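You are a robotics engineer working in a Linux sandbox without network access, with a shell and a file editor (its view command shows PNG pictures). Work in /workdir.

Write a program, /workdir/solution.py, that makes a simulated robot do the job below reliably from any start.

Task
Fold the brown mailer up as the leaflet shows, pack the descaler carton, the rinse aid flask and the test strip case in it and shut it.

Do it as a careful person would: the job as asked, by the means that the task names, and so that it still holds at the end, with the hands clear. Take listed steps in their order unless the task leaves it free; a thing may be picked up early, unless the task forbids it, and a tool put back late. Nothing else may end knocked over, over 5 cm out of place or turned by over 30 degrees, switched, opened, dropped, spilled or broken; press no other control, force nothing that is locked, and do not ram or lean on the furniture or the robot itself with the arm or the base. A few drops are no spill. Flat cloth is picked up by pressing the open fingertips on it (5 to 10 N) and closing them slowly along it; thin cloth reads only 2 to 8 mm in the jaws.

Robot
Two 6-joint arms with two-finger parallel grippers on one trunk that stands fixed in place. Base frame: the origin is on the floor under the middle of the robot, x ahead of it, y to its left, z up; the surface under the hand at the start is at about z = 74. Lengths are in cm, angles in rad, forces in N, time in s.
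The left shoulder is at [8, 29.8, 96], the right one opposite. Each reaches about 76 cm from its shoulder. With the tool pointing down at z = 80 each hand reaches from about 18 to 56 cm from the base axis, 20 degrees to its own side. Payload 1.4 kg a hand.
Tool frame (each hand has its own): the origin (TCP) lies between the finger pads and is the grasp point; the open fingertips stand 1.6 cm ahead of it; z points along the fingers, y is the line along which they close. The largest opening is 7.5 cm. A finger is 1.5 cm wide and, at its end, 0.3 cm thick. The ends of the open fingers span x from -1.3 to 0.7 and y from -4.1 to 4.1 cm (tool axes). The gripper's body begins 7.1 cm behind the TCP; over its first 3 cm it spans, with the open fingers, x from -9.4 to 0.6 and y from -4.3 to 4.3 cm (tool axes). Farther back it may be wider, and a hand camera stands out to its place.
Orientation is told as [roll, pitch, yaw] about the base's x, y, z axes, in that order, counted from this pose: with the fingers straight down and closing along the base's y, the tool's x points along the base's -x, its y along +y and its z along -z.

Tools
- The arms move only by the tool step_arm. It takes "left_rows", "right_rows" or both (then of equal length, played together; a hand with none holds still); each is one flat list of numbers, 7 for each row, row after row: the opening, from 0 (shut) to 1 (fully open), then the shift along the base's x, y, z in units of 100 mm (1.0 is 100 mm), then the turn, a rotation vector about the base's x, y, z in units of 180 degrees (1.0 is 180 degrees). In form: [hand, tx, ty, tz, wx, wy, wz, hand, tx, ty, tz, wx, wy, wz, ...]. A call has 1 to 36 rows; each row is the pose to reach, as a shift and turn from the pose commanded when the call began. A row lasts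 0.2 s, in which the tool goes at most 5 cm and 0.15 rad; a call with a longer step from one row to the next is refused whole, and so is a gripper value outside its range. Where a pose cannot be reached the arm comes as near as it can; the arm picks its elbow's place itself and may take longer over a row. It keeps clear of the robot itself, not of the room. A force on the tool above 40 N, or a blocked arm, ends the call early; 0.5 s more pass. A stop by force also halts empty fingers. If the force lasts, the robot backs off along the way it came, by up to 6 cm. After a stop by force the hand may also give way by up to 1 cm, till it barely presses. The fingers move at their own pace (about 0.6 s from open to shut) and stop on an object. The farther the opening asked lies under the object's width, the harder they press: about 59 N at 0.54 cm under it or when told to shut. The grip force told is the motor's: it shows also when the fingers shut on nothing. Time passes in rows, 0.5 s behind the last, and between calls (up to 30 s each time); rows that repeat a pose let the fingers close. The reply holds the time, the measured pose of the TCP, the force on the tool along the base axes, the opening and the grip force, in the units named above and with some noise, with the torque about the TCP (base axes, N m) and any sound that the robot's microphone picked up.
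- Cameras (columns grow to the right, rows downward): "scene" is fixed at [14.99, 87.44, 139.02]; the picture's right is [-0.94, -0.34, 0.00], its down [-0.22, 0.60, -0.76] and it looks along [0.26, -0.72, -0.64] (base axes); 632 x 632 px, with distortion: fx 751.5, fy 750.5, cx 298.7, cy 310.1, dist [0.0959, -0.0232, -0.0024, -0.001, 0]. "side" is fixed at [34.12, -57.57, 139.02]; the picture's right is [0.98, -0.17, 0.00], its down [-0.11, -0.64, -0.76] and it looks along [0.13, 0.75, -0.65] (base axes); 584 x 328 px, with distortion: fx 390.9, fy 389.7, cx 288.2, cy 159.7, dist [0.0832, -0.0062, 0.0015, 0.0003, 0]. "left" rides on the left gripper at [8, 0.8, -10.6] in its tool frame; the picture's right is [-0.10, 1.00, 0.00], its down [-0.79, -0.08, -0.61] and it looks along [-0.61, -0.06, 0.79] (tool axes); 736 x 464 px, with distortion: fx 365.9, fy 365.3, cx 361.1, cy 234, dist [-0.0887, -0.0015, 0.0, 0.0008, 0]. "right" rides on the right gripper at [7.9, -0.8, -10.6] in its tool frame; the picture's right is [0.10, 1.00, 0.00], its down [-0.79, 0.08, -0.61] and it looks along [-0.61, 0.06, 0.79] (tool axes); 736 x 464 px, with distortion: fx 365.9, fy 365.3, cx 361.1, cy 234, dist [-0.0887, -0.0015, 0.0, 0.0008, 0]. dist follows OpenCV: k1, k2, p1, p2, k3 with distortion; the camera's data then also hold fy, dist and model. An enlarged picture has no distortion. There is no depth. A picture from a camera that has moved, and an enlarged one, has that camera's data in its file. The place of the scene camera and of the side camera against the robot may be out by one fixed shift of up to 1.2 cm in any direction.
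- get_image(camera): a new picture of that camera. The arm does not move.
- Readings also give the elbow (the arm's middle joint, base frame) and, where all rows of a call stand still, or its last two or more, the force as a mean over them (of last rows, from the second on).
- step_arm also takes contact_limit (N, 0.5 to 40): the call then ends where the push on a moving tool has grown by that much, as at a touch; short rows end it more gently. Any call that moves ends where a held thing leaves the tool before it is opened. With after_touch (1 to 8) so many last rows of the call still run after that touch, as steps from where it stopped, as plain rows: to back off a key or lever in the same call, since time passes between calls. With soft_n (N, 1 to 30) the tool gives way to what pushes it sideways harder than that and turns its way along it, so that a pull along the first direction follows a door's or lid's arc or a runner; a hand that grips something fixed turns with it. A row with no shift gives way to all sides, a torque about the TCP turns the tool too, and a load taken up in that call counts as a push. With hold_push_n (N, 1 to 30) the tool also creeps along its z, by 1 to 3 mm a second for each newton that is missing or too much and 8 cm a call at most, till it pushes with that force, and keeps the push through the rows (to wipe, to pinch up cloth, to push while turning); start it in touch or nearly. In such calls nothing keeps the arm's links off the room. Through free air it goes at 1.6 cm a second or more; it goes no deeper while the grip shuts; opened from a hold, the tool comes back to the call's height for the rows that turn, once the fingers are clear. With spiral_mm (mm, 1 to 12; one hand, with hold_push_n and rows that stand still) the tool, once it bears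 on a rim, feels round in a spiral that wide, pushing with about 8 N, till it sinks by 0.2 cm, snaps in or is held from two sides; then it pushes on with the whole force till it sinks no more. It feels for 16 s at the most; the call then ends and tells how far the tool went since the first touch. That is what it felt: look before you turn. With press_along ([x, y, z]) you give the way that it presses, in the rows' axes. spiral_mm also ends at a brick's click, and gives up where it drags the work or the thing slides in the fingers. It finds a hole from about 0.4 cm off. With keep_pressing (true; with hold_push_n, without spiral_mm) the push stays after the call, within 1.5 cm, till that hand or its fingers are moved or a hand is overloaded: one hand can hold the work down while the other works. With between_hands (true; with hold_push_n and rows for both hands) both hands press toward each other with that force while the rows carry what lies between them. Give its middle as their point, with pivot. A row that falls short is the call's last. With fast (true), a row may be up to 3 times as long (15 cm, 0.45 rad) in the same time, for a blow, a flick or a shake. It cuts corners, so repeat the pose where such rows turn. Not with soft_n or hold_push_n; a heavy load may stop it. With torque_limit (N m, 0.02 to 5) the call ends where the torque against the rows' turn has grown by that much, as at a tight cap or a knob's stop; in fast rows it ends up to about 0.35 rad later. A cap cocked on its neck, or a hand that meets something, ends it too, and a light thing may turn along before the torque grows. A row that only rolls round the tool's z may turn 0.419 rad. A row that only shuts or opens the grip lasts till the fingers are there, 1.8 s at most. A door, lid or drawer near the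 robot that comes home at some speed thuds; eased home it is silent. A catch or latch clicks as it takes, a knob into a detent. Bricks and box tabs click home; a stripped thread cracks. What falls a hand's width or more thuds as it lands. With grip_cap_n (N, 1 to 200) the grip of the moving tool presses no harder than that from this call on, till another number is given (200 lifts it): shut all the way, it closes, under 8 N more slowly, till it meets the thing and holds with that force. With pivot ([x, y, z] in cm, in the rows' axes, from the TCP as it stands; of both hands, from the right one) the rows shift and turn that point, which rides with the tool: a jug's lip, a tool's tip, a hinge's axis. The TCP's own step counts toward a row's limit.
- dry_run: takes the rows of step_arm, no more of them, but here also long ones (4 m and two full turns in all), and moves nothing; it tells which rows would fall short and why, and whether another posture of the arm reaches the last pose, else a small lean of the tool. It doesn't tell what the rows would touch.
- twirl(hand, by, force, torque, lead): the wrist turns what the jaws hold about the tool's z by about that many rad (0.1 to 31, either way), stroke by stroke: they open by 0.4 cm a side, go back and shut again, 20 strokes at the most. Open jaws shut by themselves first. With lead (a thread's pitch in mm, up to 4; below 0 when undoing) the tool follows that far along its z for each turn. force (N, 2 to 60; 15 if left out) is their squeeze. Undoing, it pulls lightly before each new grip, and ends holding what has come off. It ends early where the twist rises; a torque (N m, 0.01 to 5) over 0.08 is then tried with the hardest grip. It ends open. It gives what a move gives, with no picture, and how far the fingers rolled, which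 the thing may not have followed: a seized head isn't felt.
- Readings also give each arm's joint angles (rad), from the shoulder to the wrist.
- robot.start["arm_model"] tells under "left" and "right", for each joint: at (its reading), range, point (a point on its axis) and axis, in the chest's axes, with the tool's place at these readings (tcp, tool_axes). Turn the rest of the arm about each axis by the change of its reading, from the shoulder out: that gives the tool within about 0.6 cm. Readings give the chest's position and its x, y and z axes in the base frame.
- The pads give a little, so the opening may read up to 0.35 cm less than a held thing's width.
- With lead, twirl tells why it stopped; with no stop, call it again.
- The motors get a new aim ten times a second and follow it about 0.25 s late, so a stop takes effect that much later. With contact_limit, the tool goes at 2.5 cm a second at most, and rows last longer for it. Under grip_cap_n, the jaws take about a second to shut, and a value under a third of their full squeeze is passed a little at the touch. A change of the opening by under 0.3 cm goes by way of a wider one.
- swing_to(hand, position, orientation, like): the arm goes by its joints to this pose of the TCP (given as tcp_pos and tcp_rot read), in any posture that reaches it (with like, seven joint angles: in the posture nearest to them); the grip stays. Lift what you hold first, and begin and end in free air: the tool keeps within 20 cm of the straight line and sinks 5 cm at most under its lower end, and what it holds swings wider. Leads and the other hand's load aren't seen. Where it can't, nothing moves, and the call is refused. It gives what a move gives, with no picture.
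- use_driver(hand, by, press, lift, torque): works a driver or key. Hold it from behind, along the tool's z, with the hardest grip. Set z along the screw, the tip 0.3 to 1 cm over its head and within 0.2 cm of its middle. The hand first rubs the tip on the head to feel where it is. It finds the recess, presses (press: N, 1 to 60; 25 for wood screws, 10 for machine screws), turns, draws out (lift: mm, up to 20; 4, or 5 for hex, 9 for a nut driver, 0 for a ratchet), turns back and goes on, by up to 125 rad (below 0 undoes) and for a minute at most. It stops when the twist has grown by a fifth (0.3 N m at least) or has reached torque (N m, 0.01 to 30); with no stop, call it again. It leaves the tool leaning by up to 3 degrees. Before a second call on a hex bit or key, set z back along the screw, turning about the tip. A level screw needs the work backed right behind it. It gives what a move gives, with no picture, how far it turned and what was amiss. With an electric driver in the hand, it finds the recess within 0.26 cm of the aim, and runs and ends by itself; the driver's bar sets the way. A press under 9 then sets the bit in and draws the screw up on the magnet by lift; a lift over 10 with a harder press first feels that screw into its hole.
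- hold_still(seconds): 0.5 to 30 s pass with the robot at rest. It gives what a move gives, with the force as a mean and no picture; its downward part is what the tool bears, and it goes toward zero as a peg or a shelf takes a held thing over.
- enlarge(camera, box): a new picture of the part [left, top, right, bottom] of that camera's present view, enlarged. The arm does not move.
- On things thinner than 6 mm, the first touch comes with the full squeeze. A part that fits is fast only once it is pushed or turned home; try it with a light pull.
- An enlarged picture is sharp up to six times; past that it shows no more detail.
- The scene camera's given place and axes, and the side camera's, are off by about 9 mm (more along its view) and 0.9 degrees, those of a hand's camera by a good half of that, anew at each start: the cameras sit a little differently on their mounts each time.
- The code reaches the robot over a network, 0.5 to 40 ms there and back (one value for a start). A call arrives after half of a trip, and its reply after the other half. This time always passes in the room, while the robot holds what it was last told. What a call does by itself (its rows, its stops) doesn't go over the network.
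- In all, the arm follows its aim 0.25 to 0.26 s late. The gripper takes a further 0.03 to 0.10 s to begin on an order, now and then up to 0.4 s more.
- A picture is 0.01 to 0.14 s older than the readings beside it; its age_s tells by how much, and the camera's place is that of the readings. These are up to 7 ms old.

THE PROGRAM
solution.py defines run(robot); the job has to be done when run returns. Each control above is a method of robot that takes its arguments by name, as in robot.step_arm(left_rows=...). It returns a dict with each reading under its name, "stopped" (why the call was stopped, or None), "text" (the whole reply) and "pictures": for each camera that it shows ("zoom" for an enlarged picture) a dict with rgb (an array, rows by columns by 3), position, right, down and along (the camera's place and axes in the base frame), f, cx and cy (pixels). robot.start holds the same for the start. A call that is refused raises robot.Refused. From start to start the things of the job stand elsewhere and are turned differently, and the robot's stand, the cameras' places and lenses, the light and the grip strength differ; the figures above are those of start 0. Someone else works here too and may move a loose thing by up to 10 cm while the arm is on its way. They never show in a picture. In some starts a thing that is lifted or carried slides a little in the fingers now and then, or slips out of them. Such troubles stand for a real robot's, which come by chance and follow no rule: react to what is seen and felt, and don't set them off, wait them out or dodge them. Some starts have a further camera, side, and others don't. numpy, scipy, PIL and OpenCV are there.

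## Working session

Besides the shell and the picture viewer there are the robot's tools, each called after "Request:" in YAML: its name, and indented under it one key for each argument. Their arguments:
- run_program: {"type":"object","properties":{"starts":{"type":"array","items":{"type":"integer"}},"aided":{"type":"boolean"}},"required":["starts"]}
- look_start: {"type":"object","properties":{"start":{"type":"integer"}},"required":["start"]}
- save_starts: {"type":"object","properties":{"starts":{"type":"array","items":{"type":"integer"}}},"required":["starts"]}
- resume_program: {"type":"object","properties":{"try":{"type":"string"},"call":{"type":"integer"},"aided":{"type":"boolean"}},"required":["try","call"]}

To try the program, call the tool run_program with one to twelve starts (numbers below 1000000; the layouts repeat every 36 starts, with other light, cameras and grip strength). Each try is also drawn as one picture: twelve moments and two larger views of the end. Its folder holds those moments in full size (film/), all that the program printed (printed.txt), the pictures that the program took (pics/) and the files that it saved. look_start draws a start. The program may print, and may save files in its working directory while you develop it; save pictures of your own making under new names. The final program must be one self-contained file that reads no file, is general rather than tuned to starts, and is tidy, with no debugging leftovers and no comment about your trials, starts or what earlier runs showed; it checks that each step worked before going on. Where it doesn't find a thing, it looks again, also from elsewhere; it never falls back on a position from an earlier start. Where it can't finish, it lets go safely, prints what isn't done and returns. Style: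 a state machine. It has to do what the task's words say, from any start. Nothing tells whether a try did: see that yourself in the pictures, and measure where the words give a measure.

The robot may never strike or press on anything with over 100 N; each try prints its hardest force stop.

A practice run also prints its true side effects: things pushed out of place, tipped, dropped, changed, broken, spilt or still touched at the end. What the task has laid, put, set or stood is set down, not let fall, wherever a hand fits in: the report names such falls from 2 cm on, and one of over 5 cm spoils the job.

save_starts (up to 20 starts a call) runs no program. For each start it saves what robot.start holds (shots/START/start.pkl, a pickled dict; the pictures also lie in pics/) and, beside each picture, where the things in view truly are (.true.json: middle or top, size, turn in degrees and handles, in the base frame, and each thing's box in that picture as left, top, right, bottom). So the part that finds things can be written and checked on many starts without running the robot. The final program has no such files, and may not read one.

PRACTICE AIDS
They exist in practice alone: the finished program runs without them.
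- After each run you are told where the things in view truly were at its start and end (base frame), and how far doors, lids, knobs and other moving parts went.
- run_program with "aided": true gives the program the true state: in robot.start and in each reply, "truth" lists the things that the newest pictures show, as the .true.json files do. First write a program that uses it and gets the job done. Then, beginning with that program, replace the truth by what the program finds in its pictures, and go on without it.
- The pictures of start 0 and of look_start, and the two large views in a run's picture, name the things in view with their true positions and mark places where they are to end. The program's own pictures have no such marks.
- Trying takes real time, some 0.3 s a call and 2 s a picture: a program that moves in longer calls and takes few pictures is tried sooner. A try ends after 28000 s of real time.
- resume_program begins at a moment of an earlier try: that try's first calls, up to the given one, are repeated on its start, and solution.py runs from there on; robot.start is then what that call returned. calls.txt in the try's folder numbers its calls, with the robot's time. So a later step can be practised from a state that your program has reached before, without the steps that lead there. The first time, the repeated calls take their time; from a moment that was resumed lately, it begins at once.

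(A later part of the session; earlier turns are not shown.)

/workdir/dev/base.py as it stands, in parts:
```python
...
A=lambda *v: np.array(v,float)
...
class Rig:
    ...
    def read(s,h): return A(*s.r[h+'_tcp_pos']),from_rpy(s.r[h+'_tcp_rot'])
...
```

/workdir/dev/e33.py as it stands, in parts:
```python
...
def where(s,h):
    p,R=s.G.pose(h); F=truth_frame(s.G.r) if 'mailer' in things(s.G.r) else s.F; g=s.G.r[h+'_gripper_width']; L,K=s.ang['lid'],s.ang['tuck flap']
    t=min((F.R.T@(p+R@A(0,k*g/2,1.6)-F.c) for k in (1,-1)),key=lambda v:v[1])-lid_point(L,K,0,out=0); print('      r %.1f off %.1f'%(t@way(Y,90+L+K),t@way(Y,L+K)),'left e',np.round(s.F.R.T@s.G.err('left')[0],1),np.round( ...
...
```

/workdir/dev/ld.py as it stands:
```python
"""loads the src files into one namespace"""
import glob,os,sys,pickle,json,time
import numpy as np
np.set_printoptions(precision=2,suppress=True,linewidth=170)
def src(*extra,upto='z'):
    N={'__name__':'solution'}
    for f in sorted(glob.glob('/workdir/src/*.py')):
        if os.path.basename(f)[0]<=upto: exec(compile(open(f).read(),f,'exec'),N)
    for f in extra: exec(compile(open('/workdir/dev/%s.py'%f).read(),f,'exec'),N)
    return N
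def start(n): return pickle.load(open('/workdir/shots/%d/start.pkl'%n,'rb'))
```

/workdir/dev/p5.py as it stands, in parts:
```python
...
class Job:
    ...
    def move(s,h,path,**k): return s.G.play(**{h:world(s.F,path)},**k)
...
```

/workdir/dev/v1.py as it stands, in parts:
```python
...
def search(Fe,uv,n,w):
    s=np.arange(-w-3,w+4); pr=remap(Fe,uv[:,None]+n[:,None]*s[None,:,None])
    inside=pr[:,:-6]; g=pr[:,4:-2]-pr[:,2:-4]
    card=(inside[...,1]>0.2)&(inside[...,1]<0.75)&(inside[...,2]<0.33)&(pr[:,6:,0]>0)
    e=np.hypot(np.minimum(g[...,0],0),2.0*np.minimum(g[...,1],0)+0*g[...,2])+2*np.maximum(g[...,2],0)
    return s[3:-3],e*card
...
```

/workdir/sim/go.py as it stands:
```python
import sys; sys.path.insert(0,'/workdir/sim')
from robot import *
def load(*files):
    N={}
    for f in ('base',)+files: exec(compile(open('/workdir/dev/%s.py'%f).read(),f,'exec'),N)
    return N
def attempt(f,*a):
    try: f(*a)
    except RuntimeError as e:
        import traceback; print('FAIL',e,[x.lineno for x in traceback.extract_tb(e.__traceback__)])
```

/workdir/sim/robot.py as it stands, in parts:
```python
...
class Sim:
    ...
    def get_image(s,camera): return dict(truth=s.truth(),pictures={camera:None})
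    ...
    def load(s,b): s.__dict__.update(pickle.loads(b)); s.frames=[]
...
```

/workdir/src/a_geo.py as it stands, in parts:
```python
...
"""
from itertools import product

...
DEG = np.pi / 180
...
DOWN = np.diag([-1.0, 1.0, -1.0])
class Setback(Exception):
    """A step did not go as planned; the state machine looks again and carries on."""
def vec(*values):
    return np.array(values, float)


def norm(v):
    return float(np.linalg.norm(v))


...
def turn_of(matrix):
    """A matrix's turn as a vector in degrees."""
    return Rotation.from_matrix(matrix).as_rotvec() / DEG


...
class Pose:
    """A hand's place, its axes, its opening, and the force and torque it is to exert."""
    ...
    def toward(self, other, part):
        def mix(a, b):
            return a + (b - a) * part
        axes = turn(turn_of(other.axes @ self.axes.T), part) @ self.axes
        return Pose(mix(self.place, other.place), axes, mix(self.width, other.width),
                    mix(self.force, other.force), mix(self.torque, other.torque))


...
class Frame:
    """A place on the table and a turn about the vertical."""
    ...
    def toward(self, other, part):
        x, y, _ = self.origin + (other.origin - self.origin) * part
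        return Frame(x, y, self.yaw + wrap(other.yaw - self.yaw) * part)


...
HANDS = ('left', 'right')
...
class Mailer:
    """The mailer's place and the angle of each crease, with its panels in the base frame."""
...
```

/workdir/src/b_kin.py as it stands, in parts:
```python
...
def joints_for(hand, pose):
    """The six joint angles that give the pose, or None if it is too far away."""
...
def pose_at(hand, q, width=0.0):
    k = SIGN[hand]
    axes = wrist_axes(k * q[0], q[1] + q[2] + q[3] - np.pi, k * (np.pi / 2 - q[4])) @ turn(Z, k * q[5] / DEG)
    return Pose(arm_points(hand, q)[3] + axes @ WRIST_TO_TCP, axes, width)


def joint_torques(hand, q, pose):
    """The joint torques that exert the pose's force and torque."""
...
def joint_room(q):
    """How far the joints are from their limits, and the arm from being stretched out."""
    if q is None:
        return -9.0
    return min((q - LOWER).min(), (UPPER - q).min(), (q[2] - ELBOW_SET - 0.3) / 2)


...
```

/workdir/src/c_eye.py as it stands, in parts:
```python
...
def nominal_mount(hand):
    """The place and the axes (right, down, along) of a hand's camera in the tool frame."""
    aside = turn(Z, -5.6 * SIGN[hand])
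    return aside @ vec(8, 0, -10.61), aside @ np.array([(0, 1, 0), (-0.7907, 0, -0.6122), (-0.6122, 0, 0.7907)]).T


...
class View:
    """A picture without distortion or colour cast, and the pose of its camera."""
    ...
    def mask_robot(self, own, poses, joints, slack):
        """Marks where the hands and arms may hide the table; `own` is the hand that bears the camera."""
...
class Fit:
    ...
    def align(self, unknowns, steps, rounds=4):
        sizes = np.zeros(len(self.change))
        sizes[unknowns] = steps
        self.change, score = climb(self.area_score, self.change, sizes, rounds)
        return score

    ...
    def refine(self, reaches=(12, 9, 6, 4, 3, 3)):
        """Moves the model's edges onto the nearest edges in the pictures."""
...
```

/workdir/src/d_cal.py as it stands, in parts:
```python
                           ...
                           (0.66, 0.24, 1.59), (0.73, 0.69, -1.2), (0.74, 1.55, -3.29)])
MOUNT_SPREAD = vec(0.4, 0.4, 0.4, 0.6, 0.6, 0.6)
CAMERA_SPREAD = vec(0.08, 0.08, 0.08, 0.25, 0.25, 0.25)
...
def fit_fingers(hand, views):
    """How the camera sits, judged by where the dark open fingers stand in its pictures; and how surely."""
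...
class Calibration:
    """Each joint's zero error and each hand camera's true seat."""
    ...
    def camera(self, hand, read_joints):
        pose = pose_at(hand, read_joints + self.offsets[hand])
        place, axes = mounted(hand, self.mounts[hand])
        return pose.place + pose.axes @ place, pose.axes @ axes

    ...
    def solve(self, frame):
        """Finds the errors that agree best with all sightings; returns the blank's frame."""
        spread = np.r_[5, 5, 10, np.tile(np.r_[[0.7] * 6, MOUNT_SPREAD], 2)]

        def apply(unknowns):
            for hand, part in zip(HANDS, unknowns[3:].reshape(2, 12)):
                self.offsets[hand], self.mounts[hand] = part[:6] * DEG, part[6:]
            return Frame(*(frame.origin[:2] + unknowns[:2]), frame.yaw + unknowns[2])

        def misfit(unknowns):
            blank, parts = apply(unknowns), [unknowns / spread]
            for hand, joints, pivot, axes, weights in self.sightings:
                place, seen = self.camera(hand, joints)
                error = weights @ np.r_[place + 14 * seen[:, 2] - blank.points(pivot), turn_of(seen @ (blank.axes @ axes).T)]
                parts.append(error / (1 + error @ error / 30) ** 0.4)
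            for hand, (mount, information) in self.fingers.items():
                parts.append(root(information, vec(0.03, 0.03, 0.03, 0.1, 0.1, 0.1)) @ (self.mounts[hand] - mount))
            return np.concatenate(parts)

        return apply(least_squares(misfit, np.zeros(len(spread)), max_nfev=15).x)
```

```bash
cd /workdir; cat > src/e_arm.py <<'E'
# ---------------------------------------------------------------------- arms

FRICTION = vec(0.25, 1.3, 0.9, 0.9, 0.6, 0.6) * DEG
NEAR_ENOUGH = vec(0.06, 0.08, 0.08, 0.15, 0.15, 0.4) * DEG
LARGEST_BIAS = vec(2, 2, 2, 5, 5, 3) * DEG
FULL_GRIP = 200


def rows_between(start, end, step, swing):
    """The number of rows in which no row moves more than `step`, turns more than `swing` or adds over 4 N."""
    needs = (norm(end.place - start.place) / step, norm(turn_of(end.axes @ start.axes.T)) / swing,
             norm(end.force - start.force) / 4)
    return max(1, int(np.ceil(max(needs) - 1e-6)))


def subdivided(starts, paths, step, swing):
    """The hands' paths, cut into rows that are played together."""
    rows, last = {hand: [] for hand in paths}, dict(starts)
    for poses in zip(*paths.values()):
        count = max(rows_between(last[hand], pose, step, swing) for hand, pose in zip(paths, poses))
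        for hand, pose in zip(paths, poses):
            rows[hand] += [last[hand].toward(pose, (i + 1) / count) for i in range(count)]
            last[hand] = pose
    return rows


class Arm:
    """Turns the poses that a hand is to take into orders that allow for its soft, rubbing joints."""

    def __init__(self, hand):
        self.hand = hand
        self.goal = self.told = None
        self.cap = FULL_GRIP
        self.lag = np.array([-FRICTION, FRICTION])
        self.heading, self.bias = np.zeros(6), np.zeros(6)

    def order(self, offsets):
        q = joints_for(self.hand, self.goal)
        q = q + joint_torques(self.hand, q, self.goal) / STIFFNESS + self.bias - offsets
        q += self.lag.mean(0) + (self.lag[1] - self.lag[0]) / 2 * self.heading
        return pose_at(self.hand, np.clip(q, LOWER + 0.003, UPPER - 0.003), self.goal.width)

    def advance(self, pose, offsets):
        moved = joints_for(self.hand, pose) - joints_for(self.hand, self.goal)
        self.heading = np.clip(self.heading + np.clip(moved / (0.15 * DEG), -1, 1), -1, 1)
        self.goal = pose
        return self.order(offsets)

    def learn(self, before, after):
        """Notes how far each joint trails its order; `before` and `after` are readings around a free move."""
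        trail = joints_for(self.hand, self.told) - after
        for j in np.flatnonzero((np.abs(self.heading) > 0.99) & (np.abs(trail) < 2.5 * DEG)):
            side, sign = int(self.heading[j] > 0), self.heading[j]
            if (after[j] - before[j]) * sign > 0.1 * DEG or (trail[j] - self.lag[side, j]) * sign > 0:
                self.lag[side, j] += 0.6 * (trail[j] - self.lag[side, j])


class Arms:
    """Both arms and the cameras, in true coordinates."""

    def __init__(self, robot):
        self.robot = robot
        self.reading = robot.start
        self.calibration = Calibration()
        self.arm = {hand: Arm(hand) for hand in HANDS}
        self.clicks, self.slipped = 0, False

    def read_joints(self, hand):
        return np.delete(self.reading[hand + '_joint angles'], 2)

    def joints(self, hand):
        return self.read_joints(hand) + self.calibration.offsets[hand]

    def width(self, hand):
        return self.reading[hand + '_gripper_width']

    def pose(self, hand):
        return pose_at(hand, self.joints(hand), self.width(hand))

    def goal(self, hand):
        return self.arm[hand].goal

    def error(self, hand):
        return self.goal(hand).place - self.pose(hand).place

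    def call(self, control, **arguments):
        try:
            self.reading = getattr(self.robot, control)(**arguments)
        except self.robot.Refused as refusal:
            raise Setback(f'a call was refused: {refusal}') from refusal
        self.clicks += self.reading['text'].count('click')

    def wait(self, seconds):
        self.call('hold_still', seconds=seconds)

    def told_as_read(self, hand, width):
        axes = Rotation.from_euler('xyz', self.reading[hand + '_tcp_rot']).as_matrix() @ DOWN
        self.arm[hand].told = Pose(self.reading[hand + '_tcp_pos'], axes, width)

    def relax(self, hand):
        """Makes the pose that the hand is in its goal, without load."""
        arm = self.arm[hand]
        q = np.clip(self.joints(hand), LOWER + 0.01, UPPER - 0.01)
        arm.goal = pose_at(hand, q, arm.told.width)
        arm.heading, arm.bias = np.zeros(6), np.zeros(6)

    def restart(self, hand):
        """Orders the arm to the pose that it reads, so that its order is known again."""
        told = self.arm[hand].told
        self.told_as_read(hand, min(self.width(hand), FULL_WIDTH) if told is None else told.width)
        self.call('swing_to', hand=hand, position=list(self.reading[hand + '_tcp_pos']),
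                  orientation=list(self.reading[hand + '_tcp_rot']), like=list(self.reading[hand + '_joint angles']))
        self.relax(hand)

    def play(self, paths, step=2.5, swing=6.0, hold=0, free=False, cap=FULL_GRIP):
        """Moves the hands along their paths; `hold` repeats the last row and `free` says that nothing is touched."""
        rows = subdivided({hand: self.goal(hand) for hand in paths}, paths, step, swing)
        if any(joint_room(joints_for(hand, pose)) < -0.03 for hand in rows for pose in rows[hand]):
            raise Setback('a pose is out of reach')
        before = {hand: self.read_joints(hand) for hand in rows}
        for hand, poses in rows.items():
            rows[hand] = [self.arm[hand].advance(pose, self.calibration.offsets[hand]) for pose in poses]
            rows[hand] += rows[hand][-1:] * hold
        self.send(rows, cap)
        for hand in rows if free else ():
            self.arm[hand].learn(before[hand], self.read_joints(hand))

    def send(self, rows, cap):
        """Sends orders, and takes them up again where a call ends only because something left the fingers."""
        while any(rows.values()):
            rows = subdivided({hand: self.arm[hand].told for hand in rows}, rows, 4.8, 8.3)
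            arguments = {} if all(self.arm[hand].cap == cap for hand in rows) else {'grip_cap_n': cap}
            for hand, poses in rows.items():
                told = self.arm[hand].told
                arguments[hand + '_rows'] = [float(value) for pose in poses[:36] for value in (
                    min(1.0, max(0.0, pose.width / FULL_WIDTH)), *((pose.place - told.place) / 10),
                    *(turn_of(pose.axes @ told.axes.T) / 180))]
            self.call('step_arm', **arguments)
            for hand, poses in rows.items():
                self.arm[hand].told, self.arm[hand].cap = poses[:36][-1], cap
            done = self.after_stop(rows) if self.reading['stopped'] else 36
            if 'out of reach' in self.reading['text']:
                for hand in rows:
                    self.restart(hand)
                raise Setback('an arm fell short')
            rows = {hand: poses[done:] for hand, poses in rows.items()}

    def after_stop(self, rows):
        """A stop voids both arms' orders.  Returns the number of rows that need not be sent again."""
        stop = re.search(r'stopped in row (\d+).*left the tool', self.reading['text'])
        orders = {hand: arm.told for hand, arm in self.arm.items()}
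        for hand in HANDS:
            self.told_as_read(hand, orders[hand].width)
        if not stop:
            for hand in HANDS:
                self.arm[hand].told.width = min(self.width(hand), FULL_WIDTH)
                self.relax(hand)
            raise Setback('an arm was stopped')
        self.slipped = True
        done = int(stop.group(1)) - 1
        for hand in HANDS:
            if hand in rows:
                self.arm[hand].told.width = rows[hand][done].width
            else:
                self.send({hand: [orders[hand]]}, self.arm[hand].cap)
        return done

    def settle(self, hand, tolerance=0.15):
        """Brings a free hand to its goal against the joints' friction."""
        arm = self.arm[hand]
        for _ in range(4):
            if norm(self.error(hand)) < tolerance:
                break
            before = self.read_joints(hand)
            off = joints_for(hand, arm.goal) - self.joints(hand)
            arm.heading = np.where(np.abs(off) > NEAR_ENOUGH, np.sign(off), arm.heading / 2)
            self.send({hand: [arm.order(self.calibration.offsets[hand])] * 2}, arm.cap)
            arm.learn(before, self.read_joints(hand))

    def trim(self, hand, gain):
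        """Allows in later orders for a part of what a loaded hand is off its goal."""
        arm = self.arm[hand]
        off = joints_for(hand, arm.goal) - self.joints(hand)
        arm.bias = np.clip(arm.bias + gain * off, -LARGEST_BIAS, LARGEST_BIAS)

    def view(self, camera, picture=None):
        """A camera's picture with its true pose and the robot masked."""
        view = View(picture or self.robot.get_image(camera=camera)['pictures'][camera])
        if camera in HANDS:
            place, axes = nominal_mount(camera)
            tool = view.axes @ axes.T
            view.joints = joints_for(camera, Pose(view.place - tool @ place, tool))
            view.place, view.axes = self.calibration.camera(camera, view.joints)
        view.mask_robot(camera, {hand: self.pose(hand) for hand in HANDS}, {hand: self.joints(hand) for hand in HANDS}, 4)
        return view


E
sed -i 's/^from itertools import product/import re\nfrom itertools import product/' src/a_geo.py
cat > /tmp/c.py <<'E'
from ld import *
N=src('draw'); globals().update({k:v for k,v in N.items() if k[0]!='_'})
# stated mount constant?
E=[]
for n in range(36):
    st=start(n)
    for h in HANDS:
        k=st['pictures'][h]; A=np.array([k['right'],k['down'],k['along']]).T; p,a=nominal_mount(h); T=A@a.T
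        q=joints_for(h,Pose(np.array(k['position'])-T@p,T)); E.append((q-np.delete(st[h+'_joint angles'],2))/DEG)
print(np.mean(E,0),np.std(E,0),abs(np.array(E)).max(0))
for n,TR in ((20,(41.6,-2.1,-83)),(21,(37.1,1.7,-85))):
    d=pickle.load(open('data/c%d.pkl'%n,'rb')); C=Calibration(); F0=Frame(TR[0]+2,TR[1]-1.5,TR[2]+3); t=time.time()
    def view(e):
        h=e['h']; v=View(dict(e['k'],rgb=cv2.imdecode(e['k']['rgb'],1))); p,a=nominal_mount(h); T=v.axes@a.T; v.joints=joints_for(h,Pose(v.place-T@p,T)); v.place,v.axes=C.camera(h,v.joints)
        q={x:np.delete(e['r'][x+'_joint angles'],2)+C.offsets[x] for x in HANDS}; v.mask_robot(h,{x:pose_at(x,q[x],e['r'][x+'_gripper_width']) for x in HANDS},q,4); return v
    for h in HANDS:
        air=[e for e in d if e['h']==h and e['tag'].startswith('air')]; print(h,[e['r'][h+'_gripper_width'] for e in air][:3])
        C.fingers[h]=fit_fingers(h,[view(e) for e in air[:5]]); C.mounts[h]=C.fingers[h][0]
        for e in [air[i] for i in ((0,2,4,5,6,8) if h=='left' else (0,2,5,6,7,9))]:
            v=view(e); f=Fit([v],Mailer(F0),[0]*3,[0]*17,[2,2,1,3,3,5]); f.align([20,21,22,25],[2,2,1,4]); f.refine(); print('  ',e['tag'],f.support,round(f.share,2),f.change[20:])
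            if f.share>0.6: C.add(h,v.joints,f)
    t1=time.time(); F=C.solve(F0); print(n,F.origin,F.yaw,TR,'time',t1-t,time.time()-t1)
    for h in HANDS: print(h,C.offsets[h]/DEG,C.mounts[h])
    for e in d:
        if e['tag'].startswith('press'): continue
        v=view(e); f=Fit([v],Mailer(F),[0]*3,[0]*17,[.5,.5,.5,1.5,1.5,1.5]); f.refine(); print('  %-5s %-24s'%(e['h'],e['tag']),f.support,round(f.share,2),f.change[20:])
E
sim/run /tmp/c.py
```

```text
[ 0.01 -0.   -0.   -0.   -0.    0.01] [0.08 0.12 0.15 0.07 0.06 0.09] [0.19 0.31 0.45 0.29 0.14 0.25]
left [0.0, 0.0, 0.0]
   air (0, -6, 14) 0 0 0 327 0.88 [ 3.57 -0.88  1.55  0.78 -0.52  3.59]
   air (-12, -6, 8) 0 0 0 180 0.64 [ 2.73 -0.83  1.4   0.27 -0.88  3.12]
   air (0, -4, 8) 80 0 0 131 0.87 [ 3.15 -2.64  1.21 -0.62 -0.48  3.62]
   air (-8, 0, 8) -50 0 0 156 0.81 [1.82 0.14 1.54 1.22 0.07 3.15]
   air (0, 0, 8) 0 -30 0 208 0.78 [ 3.1   0.54  1.21  0.6  -0.29  3.82]
   air (0, 0, 8) 0 0 -28 241 0.92 [ 2.3  -0.55  1.97  0.66 -0.39  3.35]
right [0.0, 0.0, 0.0]
   air (0, -6, 14) 0 0 0 320 0.83 [ 3.59 -1.27  0.74  0.79  0.03  1.54]
   air (12, -6, 8) 0 0 0 211 0.77 [ 4.02 -1.11  0.63  1.16 -0.46  1.56]
   air (0, -4, 8) -80 0 0 130 0.85 [ 1.59 -0.2   0.17  1.04  0.77  1.3 ]
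   air (8, 0, 8) 50 0 0 176 0.91 [ 3.86 -2.31  0.56  0.46 -0.1   1.89]
   air (0, 0, 8) 0 30 0 201 0.89 [ 3.64 -1.67  0.95  0.84  0.22  1.26]
   air (0, 0, 8) 0 0 -28 246 0.94 [ 2.81 -1.28  1.3   0.9   0.22  2.26]
20 [40.68 -2.6  74.  ] -82.66445666317539 (41.6, -2.1, -83) time 1.5711355209350586 0.8417675495147705
left [-0.69 -1.68 -0.18  1.15  0.31 -0.41] [ 0.77 -0.31  1.08 -0.34  0.32 -0.16]
right [-1.04 -0.56 -0.54  0.38 -0.83  0.43] [ 1.27 -0.29  0.39  0.09  0.57 -0.31]
  left  air (0, -6, 14) 0 0 0    327 0.89 [ 0.32 -0.26  0.09  0.55  0.48  0.37]
  left  air (0, -6, 5) 0 0 0     265 0.75 [0.04 0.11 0.06 0.73 0.54 0.45]
  left  air (-12, -6, 8) 0 0 0   182 0.65 [ 0.06 -0.04  0.21 -0.06  0.22 -0.08]
  left  air (-22, 0, 8) 0 0 0    187 0.7 [ 0.22 -0.18  0.38 -0.71 -0.03  0.03]
  left  air (0, -4, 8) 80 0 0    104 0.66 [-0.1  -1.01 -0.21 -1.14  1.27 -1.32]
  left  air (-8, 0, 8) -50 0 0   156 0.81 [-0.88  0.62  0.25  0.58  0.94  0.08]
  left  air (0, 0, 8) 0 -30 0    206 0.78 [-0.17  0.87 -0.13  0.3   0.78  0.34]
  left  air (0, 0, 8) 0 -55 0    66 0.54 [-0.3   0.43 -0.51  1.    1.38  0.06]
  left  air (0, 0, 8) 0 0 -28    241 0.92 [-0.95 -0.12  0.49  0.51  0.62 -0.15]
  left  air (-6, 0, 8) 0 -30 -28 223 0.87 [-1.26  0.84  0.36  0.19  0.7  -0.59]
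  left  air (0, -6, 14) 0 0 0    324 0.91 [ 0.34 -0.2   0.11  0.66  0.42  0.44]
  left  near 0 0                 165 0.79 [-0.3   0.08 -0.    0.59  0.37  0.1 ]
  left  near -45 0               95 0.5 [-0.31  0.4  -0.6   0.38  0.36 -0.04]
  left  near 0 -28               198 0.74 [-1.09  0.18  0.46  0.63  0.38 -0.05]
  right air (0, -6, 14) 0 0 0    317 0.82 [ 0.15  0.14  0.01 -0.18  0.18  0.04]
  right air (0, -6, 5) 0 0 0     282 0.87 [-0.05  0.06 -0.11 -0.39  0.14  0.02]
  right air (12, -6, 8) 0 0 0    210 0.77 [ 0.05  0.21 -0.01  0.22  0.02  0.07]
  right air (22, 0, 8) 0 0 0     216 0.89 [ 0.33  0.39 -0.07  0.79  0.    0.29]
  right air (-5, -4, 8) 0 0 0    249 0.92 [-0.08  0.18 -0.17 -0.62 -0.04 -0.01]
  right air (0, -4, 8) -80 0 0   29 0.17 [-0.16  0.19  0.21  0.62  0.65 -0.  ]
  right air (8, 0, 8) 50 0 0     177 0.91 [ 0.03 -1.05 -0.18 -0.44  0.39  0.27]
  right air (0, 0, 8) 0 30 0     202 0.9 [ 0.02 -0.35  0.07 -0.12  0.57 -0.39]
  right air (0, 0, 8) 0 55 0     120 0.73 [-0.16 -0.44  0.08  0.14  0.66  0.06]
  right air (0, 0, 8) 0 0 -28    247 0.95 [-0.62 -0.07  0.54 -0.11  0.34  0.42]
  right air (6, 0, 8) 0 30 -28   232 0.9 [-0.54 -0.58  0.65  0.38  0.76  0.47]
  right air (0, -6, 14) 0 0 0    319 0.84 [ 0.17  0.16  0.01 -0.2   0.22  0.04]
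  right near 0 0                 169 0.88 [-0.28  0.12 -0.12 -0.32 -0.09  0.1 ]
  right near 45 0                110 0.68 [-0.19 -0.06  0.04 -0.09  0.69  0.12]
  right near 0 -28               202 0.79 [-0.7  -0.25  0.52 -0.25  0.1   0.28]
left [0.0, 0.0, 0.0]
   air (0, -6, 14) 0 0 0 333 0.9 [2.86 0.81 0.92 3.76 1.86 5.23]
   air (-12, -6, 8) 0 0 0 175 0.78 [1.95 0.49 0.61 2.51 1.95 4.65]
   air (5, -4, 8) 0 0 0 274 0.89 [3.28 0.94 0.78 3.91 1.51 5.23]
   air (0, -4, 8) 80 0 0 117 0.8 [ 3.79 -0.17  0.56  2.57  1.14  4.96]
   air (-8, 0, 8) -50 0 0 164 0.88 [0.85 0.61 0.61 2.78 2.93 4.71]
   air (0, 0, 8) 0 -55 0 114 0.56 [ 2.82  0.28 -1.4   2.51  4.27  4.92]
right [0.0, 0.0, 0.0]
   air (0, -6, 14) 0 0 0 314 0.89 [ 1.83 -3.68 -0.54 -1.67  2.39  5.49]
   air (12, -6, 8) 0 0 0 173 0.81 [ 2.07 -3.39 -0.57 -1.3   2.39  5.52]
   air (0, -4, 8) -80 0 0 64 0.88 [ 3.2  -3.19 -1.13 -1.57  1.01  4.85]
   air (8, 0, 8) 50 0 0 134 0.94 [ 1.25 -2.19 -0.72 -0.77  3.21  5.72]
   air (0, 0, 8) 0 30 0 181 0.82 [ 1.65 -3.12 -1.11 -1.22  1.49  5.46]
   air (0, 0, 8) 0 0 -28 242 0.95 [ 1.84 -3.64 -1.29 -3.26  2.42  5.37]
21 [36.44  1.56 74.  ] -85.69028265665011 (37.1, 1.7, -85) time 1.4448604583740234 0.7156341075897217
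left [-1.87 -1.48  0.42  3.51  1.09 -0.74] [ 0.55 -1.26  0.95 -0.68  0.68 -0.08]
right [-0.92  0.48  2.07  0.67 -0.19 -2.1 ] [ 0.18  0.5  -0.78 -0.45  0.05 -0.84]
  left  air (0, -6, 14) 0 0 0    334 0.9 [0.13 0.1  0.24 0.15 0.41 0.12]
  left  air (0, -6, 5) 0 0 0     277 0.88 [0.11 0.3  0.17 0.08 0.33 0.12]
  left  air (-12, -6, 8) 0 0 0   178 0.77 [ 0.55  0.19  0.1  -0.6  -0.13 -0.41]
  left  air (-22, 0, 8) 0 0 0    175 0.84 [ 1.12 -0.11  0.26 -1.07 -0.23 -0.22]
  left  air (5, -4, 8) 0 0 0     277 0.89 [-0.06  0.04 -0.01  0.23  0.22  0.1 ]
  left  air (0, -4, 8) 80 0 0    117 0.79 [ 0.69 -0.73 -0.42 -0.17  1.2  -0.1 ]
  left  air (-8, 0, 8) -50 0 0   163 0.88 [-0.53 -0.17  0.2   0.09  0.17 -0.36]
  left  air (0, 0, 8) 0 -30 0    216 0.82 [ 0.07  0.63 -0.5  -0.38  1.78  0.09]
  left  air (0, 0, 8) 0 -55 0    112 0.58 [-0.27  0.33 -0.7   0.99  2.33 -0.45]
  left  air (0, 0, 8) 0 0 -28    251 0.92 [-0.65 -0.05  0.18 -0.87  0.41 -0.91]
  left  air (-6, 0, 8) 0 -30 -28 236 0.87 [-0.46  0.4  -0.41 -1.4   1.39 -1.2 ]
  left  air (0, -6, 14) 0 0 0    337 0.9 [0.21 0.05 0.26 0.02 0.24 0.12]
  left  near 0 0                 158 0.91 [-0.26  0.06  0.14 -0.16  0.29 -0.34]
  left  near -45 0               25 0.09 [-0.51 -0.05 -0.22  0.15  0.06 -0.56]
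  left  near 0 -28               190 0.73 [-1.11  0.46  0.18 -0.74  0.2  -0.96]
  right air (0, -6, 14) 0 0 0    320 0.94 [-0.17 -0.21  0.13  0.3  -0.07  0.01]
  right air (0, -6, 5) 0 0 0     212 0.89 [-0.07 -0.13  0.03  0.11  0.06 -0.02]
  right air (12, -6, 8) 0 0 0    171 0.8 [-0.   -0.08 -0.05  0.15 -0.35  0.13]
  right air (22, 0, 8) 0 0 0     174 0.95 [ 0.35 -0.25 -0.09  0.62 -1.05  0.37]
  right air (-5, -4, 8) 0 0 0    206 0.83 [-0.4  -0.15  0.09  0.06 -0.37 -0.07]
  right air (0, -4, 8) -80 0 0   61 0.76 [ 0.71 -0.13 -0.38  0.62 -1.3  -0.08]
  right air (8, 0, 8) 50 0 0     127 0.93 [-0.43  0.43 -0.01  0.52  0.33  0.25]
  right air (0, 0, 8) 0 30 0     181 0.82 [-0.01  0.   -0.08  0.11 -0.26  0.21]
  right air (0, 0, 8) 0 55 0     113 0.81 [-0.13  0.62 -0.01 -0.08 -0.59  0.76]
  right air (0, 0, 8) 0 0 -28    244 0.95 [ 0.12 -0.16 -0.07  0.21  0.1   0.09]
  right air (6, 0, 8) 0 30 -28   224 0.86 [ 0.23  0.37 -0.27  0.03 -0.11  0.69]
  right air (0, -6, 14) 0 0 0    306 0.89 [-0.23 -0.25  0.15  0.33 -0.1   0.07]
  right near 0 0                 111 0.88 [-0.25 -0.04  0.04  0.17 -0.16  0.32]
  right near 45 0                106 0.72 [-0.02  0.54 -0.15 -0.23 -0.61  0.71]
  right near 0 -28               173 0.77 [ 0.2  -0.06 -0.16  0.08  0.07 -0.13]
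```

```bash
cd /workdir; cat > /tmp/d.py <<'E'
from ld import *
N=src('draw'); globals().update({k:v for k,v in N.items() if k[0]!='_'})
def cmp(items):
    E=[];G=[]
    for h,k,r in items:
        A=np.array([k['right'],k['down'],k['along']]).T; p,a=nominal_mount(h); T=A@a.T
        q=joints_for(h,Pose(np.array(k['position'])-T@p,T)); q2=joints_for(h,Pose(r[h+'_tcp_pos'],Rotation.from_euler('xyz',r[h+'_tcp_rot']).as_matrix()@DOWN)); q3=np.delete(r[h+'_joint angles'],2)
        E.append(np.r_[q-q2,q2-q3]/DEG)
    print(np.mean(E,0),'\n',np.std(E,0))
cmp([(h,start(n)['pictures'][h],start(n)) for n in range(36) for h in HANDS])
d=pickle.load(open('data/c20.pkl','rb')); cmp([(e['h'],e['k'],e['r']) for e in d])
for n in (0,5,20): print(start(n)['chest position'],start(n)['chest axes'])
print({k:v for k,v in start(5)['pictures']['left'].items() if k!='rgb'})
E
sim/run /tmp/d.py; sed -i "s/C.fingers\[h\]=fit_fingers(h,\[view(e) for e in air\[:5\]\])/C.fingers[h]=fit_fingers(h,[View(start(n)['pictures'][h])])/" /tmp/c.py; sim/run /tmp/c.py | grep -v "^   air" | cut -c1-100
```

```text
[ 0.01 -0.    0.01 -0.01 -0.    0.01  0.    0.   -0.01  0.01  0.   -0.  ] 
 [0.08 0.11 0.15 0.07 0.06 0.09 0.04 0.05 0.06 0.05 0.05 0.05]
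[-0.04  0.11 -0.17  0.11 -0.03 -0.04 -0.    0.01 -0.   -0.   -0.01 -0.  ] 
 [0.04 0.11 0.2  0.15 0.06 0.08 0.04 0.04 0.07 0.07 0.05 0.05]
[-0.01, 0.01, 95.99] [[1.0, 0.0004, 0.0], [-0.0004, 1.0, 0.0], [0.0, 0.0, 1.0]]
[-0.0, 0.0, 96.01] [[1.0, 0.0, 0.0], [0.0, 1.0, 0.0], [0.0, 0.0, 1.0]]
[-0.0, -0.01, 96.01] [[1.0, 0.0, 0.0], [0.0, 1.0, 0.0], [0.0, 0.0, 1.0]]
{'position': array([ 19.21,   0.94, 105.85]), 'right': array([ 0.11,  0.99, -0.01]), 'down': array([ 0.78, -0.08,  0.62]), 'along': array([ 0.61, -0.07, -0.79]), 'f': 365.9, 'cx': 361.1, 'cy': 234.0, 'fy': 365.3, 'dist': array([-0.09, -0.  ,  0.  ,  0.  ,  0.  ]), 'model': 'radial', 'age_s': 0.035}
[ 0.01 -0.   -0.   -0.   -0.    0.01] [0.08 0.12 0.15 0.07 0.06 0.09] [0.19 0.31 0.45 0.29 0.14 0.25
left [0.0, 0.0, 0.0]
right [0.0, 0.0, 0.0]
20 [41.76 -2.07 74.  ] -82.91054881803205 (41.6, -2.1, -83) time 1.046790361404419 0.455080270767211
left [-0.66  0.05  0.13  0.05 -0.13 -0.43] [-0.46  0.13 -0.26 -0.3  -0.3  -0.08]
right [-0.77 -0.06  0.03  0.13 -0.9   0.45] [-0.15  0.21  0.06 -0.14  0.01  0.08]
  left  air (0, -6, 14) 0 0 0    303 0.92 [ 0.08 -0.12  0.08  0.25  0.06  0.27]
  left  air (0, -6, 5) 0 0 0     216 0.82 [0.07 0.03 0.06 0.41 0.23 0.36]
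  left  air (-12, -6, 8) 0 0 0   146 0.7 [-0.01 -0.04 -0.12 -0.07 -0.63 -0.12]
  left  air (-22, 0, 8) 0 0 0    153 0.9 [ 0.24 -0.11  0.12 -0.56 -0.38 -0.05]
  left  air (0, -4, 8) 80 0 0    113 0.98 [ 0.11 -0.18 -0.21  0.2   0.08  0.12]
  left  air (-8, 0, 8) -50 0 0   135 0.9 [-0.02 -0.1   0.09  0.07  0.13 -0.12]
  left  air (0, 0, 8) 0 -30 0    177 0.86 [0.02 0.23 0.05 0.09 0.18 0.24]
  left  air (0, 0, 8) 0 -55 0    94 0.72 [-0.22  0.02  0.07  0.3   0.25 -0.37]
  left  air (0, 0, 8) 0 0 -28    233 0.98 [-0.17 -0.04  0.07  0.04  0.29 -0.12]
  left  air (-6, 0, 8) 0 -30 -28 217 0.92 [-0.27  0.03  0.11 -0.06  0.38 -0.71]
  left  air (0, -6, 14) 0 0 0    303 0.95 [ 0.14 -0.07  0.09  0.37  0.03  0.34]
  left  near 0 0                 121 0.84 [-0.11  0.    0.05  0.    0.28 -0.35]
  left  near -45 0               103 0.71 [-0.15  0.12  0.11  0.23  0.29 -0.44]
  left  near 0 -28               194 0.82 [-0.19  0.07  0.01  0.14  0.14  0.03]
  right air (0, -6, 14) 0 0 0    308 0.86 [ 0.05  0.05  0.15 -0.02 -0.01 -0.07]
  right air (0, -6, 5) 0 0 0     240 0.86 [-0.02  0.07  0.02 -0.23  0.09 -0.04]
  right air (12, -6, 8) 0 0 0    169 0.73 [-0.02  0.12  0.05  0.01 -0.32 -0.23]
  right air (22, 0, 8) 0 0 0     167 0.95 [ 0.18  0.12  0.04  0.53 -0.31  0.16]
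  right air (-5, -4, 8) 0 0 0    219 0.92 [-0.12  0.12 -0.   -0.42 -0.31 -0.14]
  right air (0, -4, 8) -80 0 0   117 0.93 [ 0.07  0.11 -0.28 -0.26  0.09 -0.1 ]
  right air (8, 0, 8) 50 0 0     155 0.95 [ 0.02  0.09 -0.05  0.05  0.1   0.22]
  right air (0, 0, 8) 0 30 0     176 0.88 [ 0.01 -0.24  0.04 -0.04  0.07 -0.28]
  right air (0, 0, 8) 0 55 0     107 0.79 [-0.09 -0.09 -0.02  0.09  0.2   0.26]
  right air (0, 0, 8) 0 0 -28    240 0.98 [-0.25 -0.07  0.1  -0.09  0.19  0.15]
  right air (6, 0, 8) 0 30 -28   222 0.91 [-0.22 -0.11  0.09  0.15  0.36  0.42]
  right air (0, -6, 14) 0 0 0    311 0.87 [ 0.07  0.07  0.15 -0.03  0.05 -0.06]
  right near 0 0                 135 0.88 [-0.21  0.08  0.05 -0.21 -0.04 -0.02]
  right near 45 0                102 0.73 [-0.15 -0.08  0.05 -0.18  0.08  0.24]
  right near 0 -28               198 0.84 [-0.3  -0.14  0.05 -0.24  0.05 -0.04]
left [0.0, 0.0, 0.0]
right [0.0, 0.0, 0.0]
21 [35.9   1.88 74.  ] -84.86764775633706 (37.1, 1.7, -85) time 1.1147379875183105 0.547005176544189
left [-0.57 -0.08  0.69  2.77  0.75  0.99] [ 0.29 -0.    0.08 -0.02  0.11 -0.31]
right [-0.05 -0.24  0.95  1.49 -0.76 -2.2 ] [ 0.63 -0.03  0.19  0.32  0.26 -0.81]
  left  air (0, -6, 14) 0 0 0    342 0.96 [-0.   -0.    0.22  0.24  0.29  0.26]
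  left  air (0, -6, 5) 0 0 0     251 0.88 [0.15 0.   0.13 0.22 0.23 0.3 ]
  left  air (-12, -6, 8) 0 0 0   156 0.74 [ 0.04 -0.07 -0.15 -0.11 -0.65 -0.1 ]
  left  air (-22, 0, 8) 0 0 0    145 0.92 [ 0.27 -0.13  0.07 -0.39 -0.46 -0.01]
  left  air (5, -4, 8) 0 0 0     255 0.96 [ 0.04 -0.09  0.09  0.36 -0.05  0.26]
  left  air (0, -4, 8) 80 0 0    116 0.85 [-0.11  0.26 -0.25 -0.27  0.18  0.02]
  left  air (-8, 0, 8) -50 0 0   162 0.93 [ 0.01 -0.06  0.06  0.09  0.01 -0.24]
  left  air (0, 0, 8) 0 -30 0    201 0.86 [0.11 0.25 0.06 0.07 0.46 0.26]
  left  air (0, 0, 8) 0 -55 0    128 0.79 [ 0.04  0.03 -0.17 -0.02  0.29 -0.23]
  left  air (0, 0, 8) 0 0 -28    250 0.96 [-0.21 -0.07  0.15  0.04  0.3  -0.18]
  left  air (-6, 0, 8) 0 -30 -28 239 0.92 [-0.09 -0.01 -0.06 -0.18  0.47 -0.49]
  left  air (0, -6, 14) 0 0 0    342 0.95 [ 0.07 -0.06  0.25  0.11  0.13  0.26]
  left  near 0 0                 128 0.84 [-0.14 -0.14  0.18 -0.04  0.19 -0.26]
  left  near -45 0               119 0.73 [-0.02  0.18 -0.06  0.16  0.42 -0.41]
  left  near 0 -28               191 0.8 [-0.56  0.26  0.07  0.13  0.17 -0.25]
  right air (0, -6, 14) 0 0 0    343 0.9 [ 0.13  0.03  0.14  0.07  0.03 -0.03]
  right air (0, -6, 5) 0 0 0     251 0.89 [ 0.06 -0.02  0.09 -0.21  0.12 -0.13]
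  right air (12, -6, 8) 0 0 0    184 0.76 [ 0.    0.1   0.1  -0.05 -0.08  0.01]
  right air (22, 0, 8) 0 0 0     175 0.96 [ 0.29  0.07  0.08  0.61 -0.33  0.24]
  right air (-5, -4, 8) 0 0 0    233 0.87 [-0.1   0.07  0.06 -0.28 -0.14 -0.18]
  right air (0, -4, 8) -80 0 0   117 0.84 [-0.03  0.2  -0.25 -0.14 -0.01 -0.28]
  right air (8, 0, 8) 50 0 0     168 0.94 [0.01 0.07 0.02 0.09 0.25 0.27]
  right air (0, 0, 8) 0 30 0     201 0.85 [ 0.07 -0.31  0.1  -0.18  0.13 -0.15]
  right air (0, 0, 8) 0 55 0     120 0.79 [-0.08 -0.18  0.09 -0.06  0.09  0.35]
  right air (0, 0, 8) 0 0 -28    256 0.96 [-0.23 -0.09  0.07 -0.15  0.23  0.16]
  right air (6, 0, 8) 0 30 -28   239 0.89 [-0.16 -0.12  0.06 -0.04  0.27  0.56]
  right air (0, -6, 14) 0 0 0    332 0.88 [ 0.08  0.02  0.16  0.04  0.08 -0.02]
  right near 0 0                 133 0.87 [-0.24  0.07  0.07 -0.21 -0.08  0.1 ]
  right near 45 0                108 0.72 [-0.03 -0.16  0.08 -0.21  0.03  0.45]
  right near 0 -28               196 0.82 [-0.21 -0.15  0.04 -0.26  0.08  0.01]
```

```bash
cd /workdir; python3 - <<'E'
s=open('src/d_cal.py').read()
s=s.replace("np.r_[[0.7] * 6, MOUNT_SPREAD]","np.r_[OFFSET_SPREAD, MOUNT_SPREAD]").replace("MOUNT_SPREAD = vec(","OFFSET_SPREAD = vec(0.6, 0.6, 0.6, 2.0, 2.0, 2.0)\nMOUNT_SPREAD = vec(")
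open('src/d_cal.py','w').write(s)
s=open('/tmp/c.py').read()
s=s.replace("v.joints=joints_for(h,Pose(v.place-T@p,T)); v.place","r=e['r']; v.joints=joints_for(h,Pose(r[h+'_tcp_pos'],Rotation.from_euler('xyz',r[h+'_tcp_rot']).as_matrix()@DOWN)); v.place")
open('/tmp/c.py','w').write(s)
E
sim/run /tmp/c.py | grep -v "^   air" | cut -c1-100 | awk 'NR<8 || (NR>35 && NR<44) || /near/'; sim/run sim/cal.py 2>&1 | tail -24
```

```text
[ 0.01 -0.   -0.   -0.   -0.    0.01] [0.08 0.12 0.15 0.07 0.06 0.09] [0.19 0.31 0.45 0.29 0.14 0.25
left [0.0, 0.0, 0.0]
right [0.0, 0.0, 0.0]
20 [41.69 -2.13 74.  ] -83.18979072127772 (41.6, -2.1, -83) time 1.1855289936065674 0.47491693496704
left [-0.58  0.06  0.13  0.05 -0.27 -0.64] [-0.46  0.12 -0.26 -0.32 -0.33 -0.13]
right [-0.89 -0.04  0.03  0.24 -0.94  0.62] [-0.14  0.21  0.07 -0.12 -0.06  0.07]
  left  air (0, -6, 14) 0 0 0    303 0.92 [ 0.08 -0.11  0.09  0.3   0.04  0.27]
  left  near 0 0                 121 0.83 [-0.11 -0.02  0.06  0.02  0.22 -0.39]
  left  near -45 0               104 0.71 [-0.16  0.13  0.09  0.26  0.44 -0.46]
  left  near 0 -28               193 0.82 [-0.21  0.07  0.02  0.08  0.15  0.05]
  right near 0 0                 132 0.9 [-0.21  0.1   0.03 -0.16 -0.05 -0.  ]
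  right near 45 0                103 0.73 [-0.15 -0.08  0.06 -0.18 -0.03  0.23]
  right near 0 -28               200 0.85 [-0.28 -0.12  0.09 -0.3  -0.03 -0.1 ]
left [0.0, 0.0, 0.0]
right [0.0, 0.0, 0.0]
21 [35.9   1.94 74.  ] -84.63614417066864 (37.1, 1.7, -85) time 1.163769006729126 0.524531364440918
left [-0.5   0.05  0.34  3.31  0.8   1.58] [ 0.29  0.07  0.12  0.15  0.01 -0.1 ]
right [-0.11  0.1   0.36  1.88 -0.95 -2.81] [ 0.64  0.04  0.2   0.42  0.21 -0.57]
  left  air (0, -6, 14) 0 0 0    342 0.96 [0.02 0.02 0.19 0.1  0.24 0.23]
  left  air (0, -6, 5) 0 0 0     251 0.88 [0.16 0.05 0.08 0.07 0.2  0.24]
  left  air (-12, -6, 8) 0 0 0   156 0.74 [ 0.01 -0.05 -0.18 -0.12 -0.64 -0.12]
  left  near 0 0                 130 0.88 [-0.1  -0.09  0.12 -0.15  0.11 -0.34]
  left  near -45 0               119 0.69 [ 0.03  0.   -0.13  0.08 -0.06 -0.44]
  left  near 0 -28               192 0.81 [-0.58  0.35  0.07  0.13  0.28 -0.17]
  right near 0 0                 136 0.88 [-0.22  0.11  0.07 -0.24 -0.2  -0.01]
  right near 45 0                110 0.73 [-0.12 -0.15  0.09 -0.24  0.19  0.44]
  right near 0 -28               195 0.81 [-0.24 -0.12  0.06 -0.09  0.05 -0.11]
20 mount n 29 tip rms [0.14 0.19 0.19] max 0.4220809784675481 rot [0.36 0.34 0.22]
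20 off n 29 tip rms [0.08 0.11 0.11] max 0.32358429481756446 rot [0.29 0.32 0.22]
20 off+sag n 29 tip rms [0.07 0.11 0.11] max 0.2529022172925153 rot [0.28 0.3  0.21]
  box [-0.07  0.08  0.05] L [-0.49 -0.5   0.67 -0.31 -0.21 -0.12 -0.53  0.12 -0.56 -0.45 -0.27  0.04] 
  R [-0.6  -0.52  0.48 -0.13 -0.97  0.41 -0.09  0.32 -0.15 -0.07 -0.26  0.29] 
  sag [ 0.    0.06 -0.03  0.29 -0.54  1.12] lash [0. 0. 0. 0. 0. 0.]
20 off+sag+lash n 29 tip rms [0.07 0.1  0.11] max 0.2571849086234721 rot [0.28 0.31 0.2 ]
  box [-0.08  0.08  0.06] L [-0.48 -0.16  0.3  -0.27 -0.18 -0.11 -0.54  0.11 -0.55 -0.41 -0.29  0.01] 
  R [-0.6  -0.18  0.09 -0.04 -0.98  0.41 -0.1   0.32 -0.13 -0.08 -0.31  0.29] 
  sag [ 0.    0.05 -0.03  0.16 -0.29 -0.54] lash [-0.   -0.34  0.39  0.06 -0.09  0.36]
21 mount n 30 tip rms [0.35 0.39 0.24] max 1.1634453978700954 rot [0.89 0.88 0.72]
21 off n 30 tip rms [0.12 0.16 0.12] max 0.4862535464134927 rot [0.23 0.34 0.27]
21 off+sag n 30 tip rms [0.11 0.16 0.12] max 0.4108623488619587 rot [0.3  0.26 0.27]
  box [-0.69  0.09 -0.02] L [-0.88  0.66 -0.64  3.54  0.87  0.45  0.24 -0.06 -0.04  0.26  0.12 -0.37] 
  R [-0.81  0.01  0.18  1.98 -1.01 -1.67  0.61 -0.27  0.16  0.41  0.15 -2.09] 
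  sag [-0.    0.04 -0.06  0.77 -0.38  0.09] lash [0. 0. 0. 0. 0. 0.]
21 off+sag+lash n 30 tip rms [0.11 0.16 0.12] max 0.3875493575584068 rot [0.31 0.27 0.27]
  box [-0.68  0.1  -0.01] L [-0.9   0.48 -0.51  3.65  0.93  0.43  0.25 -0.07 -0.05  0.32  0.16 -0.41] 
  R [-0.82 -0.15  0.28  2.12 -0.99 -1.66  0.62 -0.27  0.17  0.37  0.16 -2.12] 
  sag [-0.    0.03 -0.05  0.21 -0.57 -0.3 ] lash [ 0.    0.33 -0.23  0.24  0.06  0.13]
```

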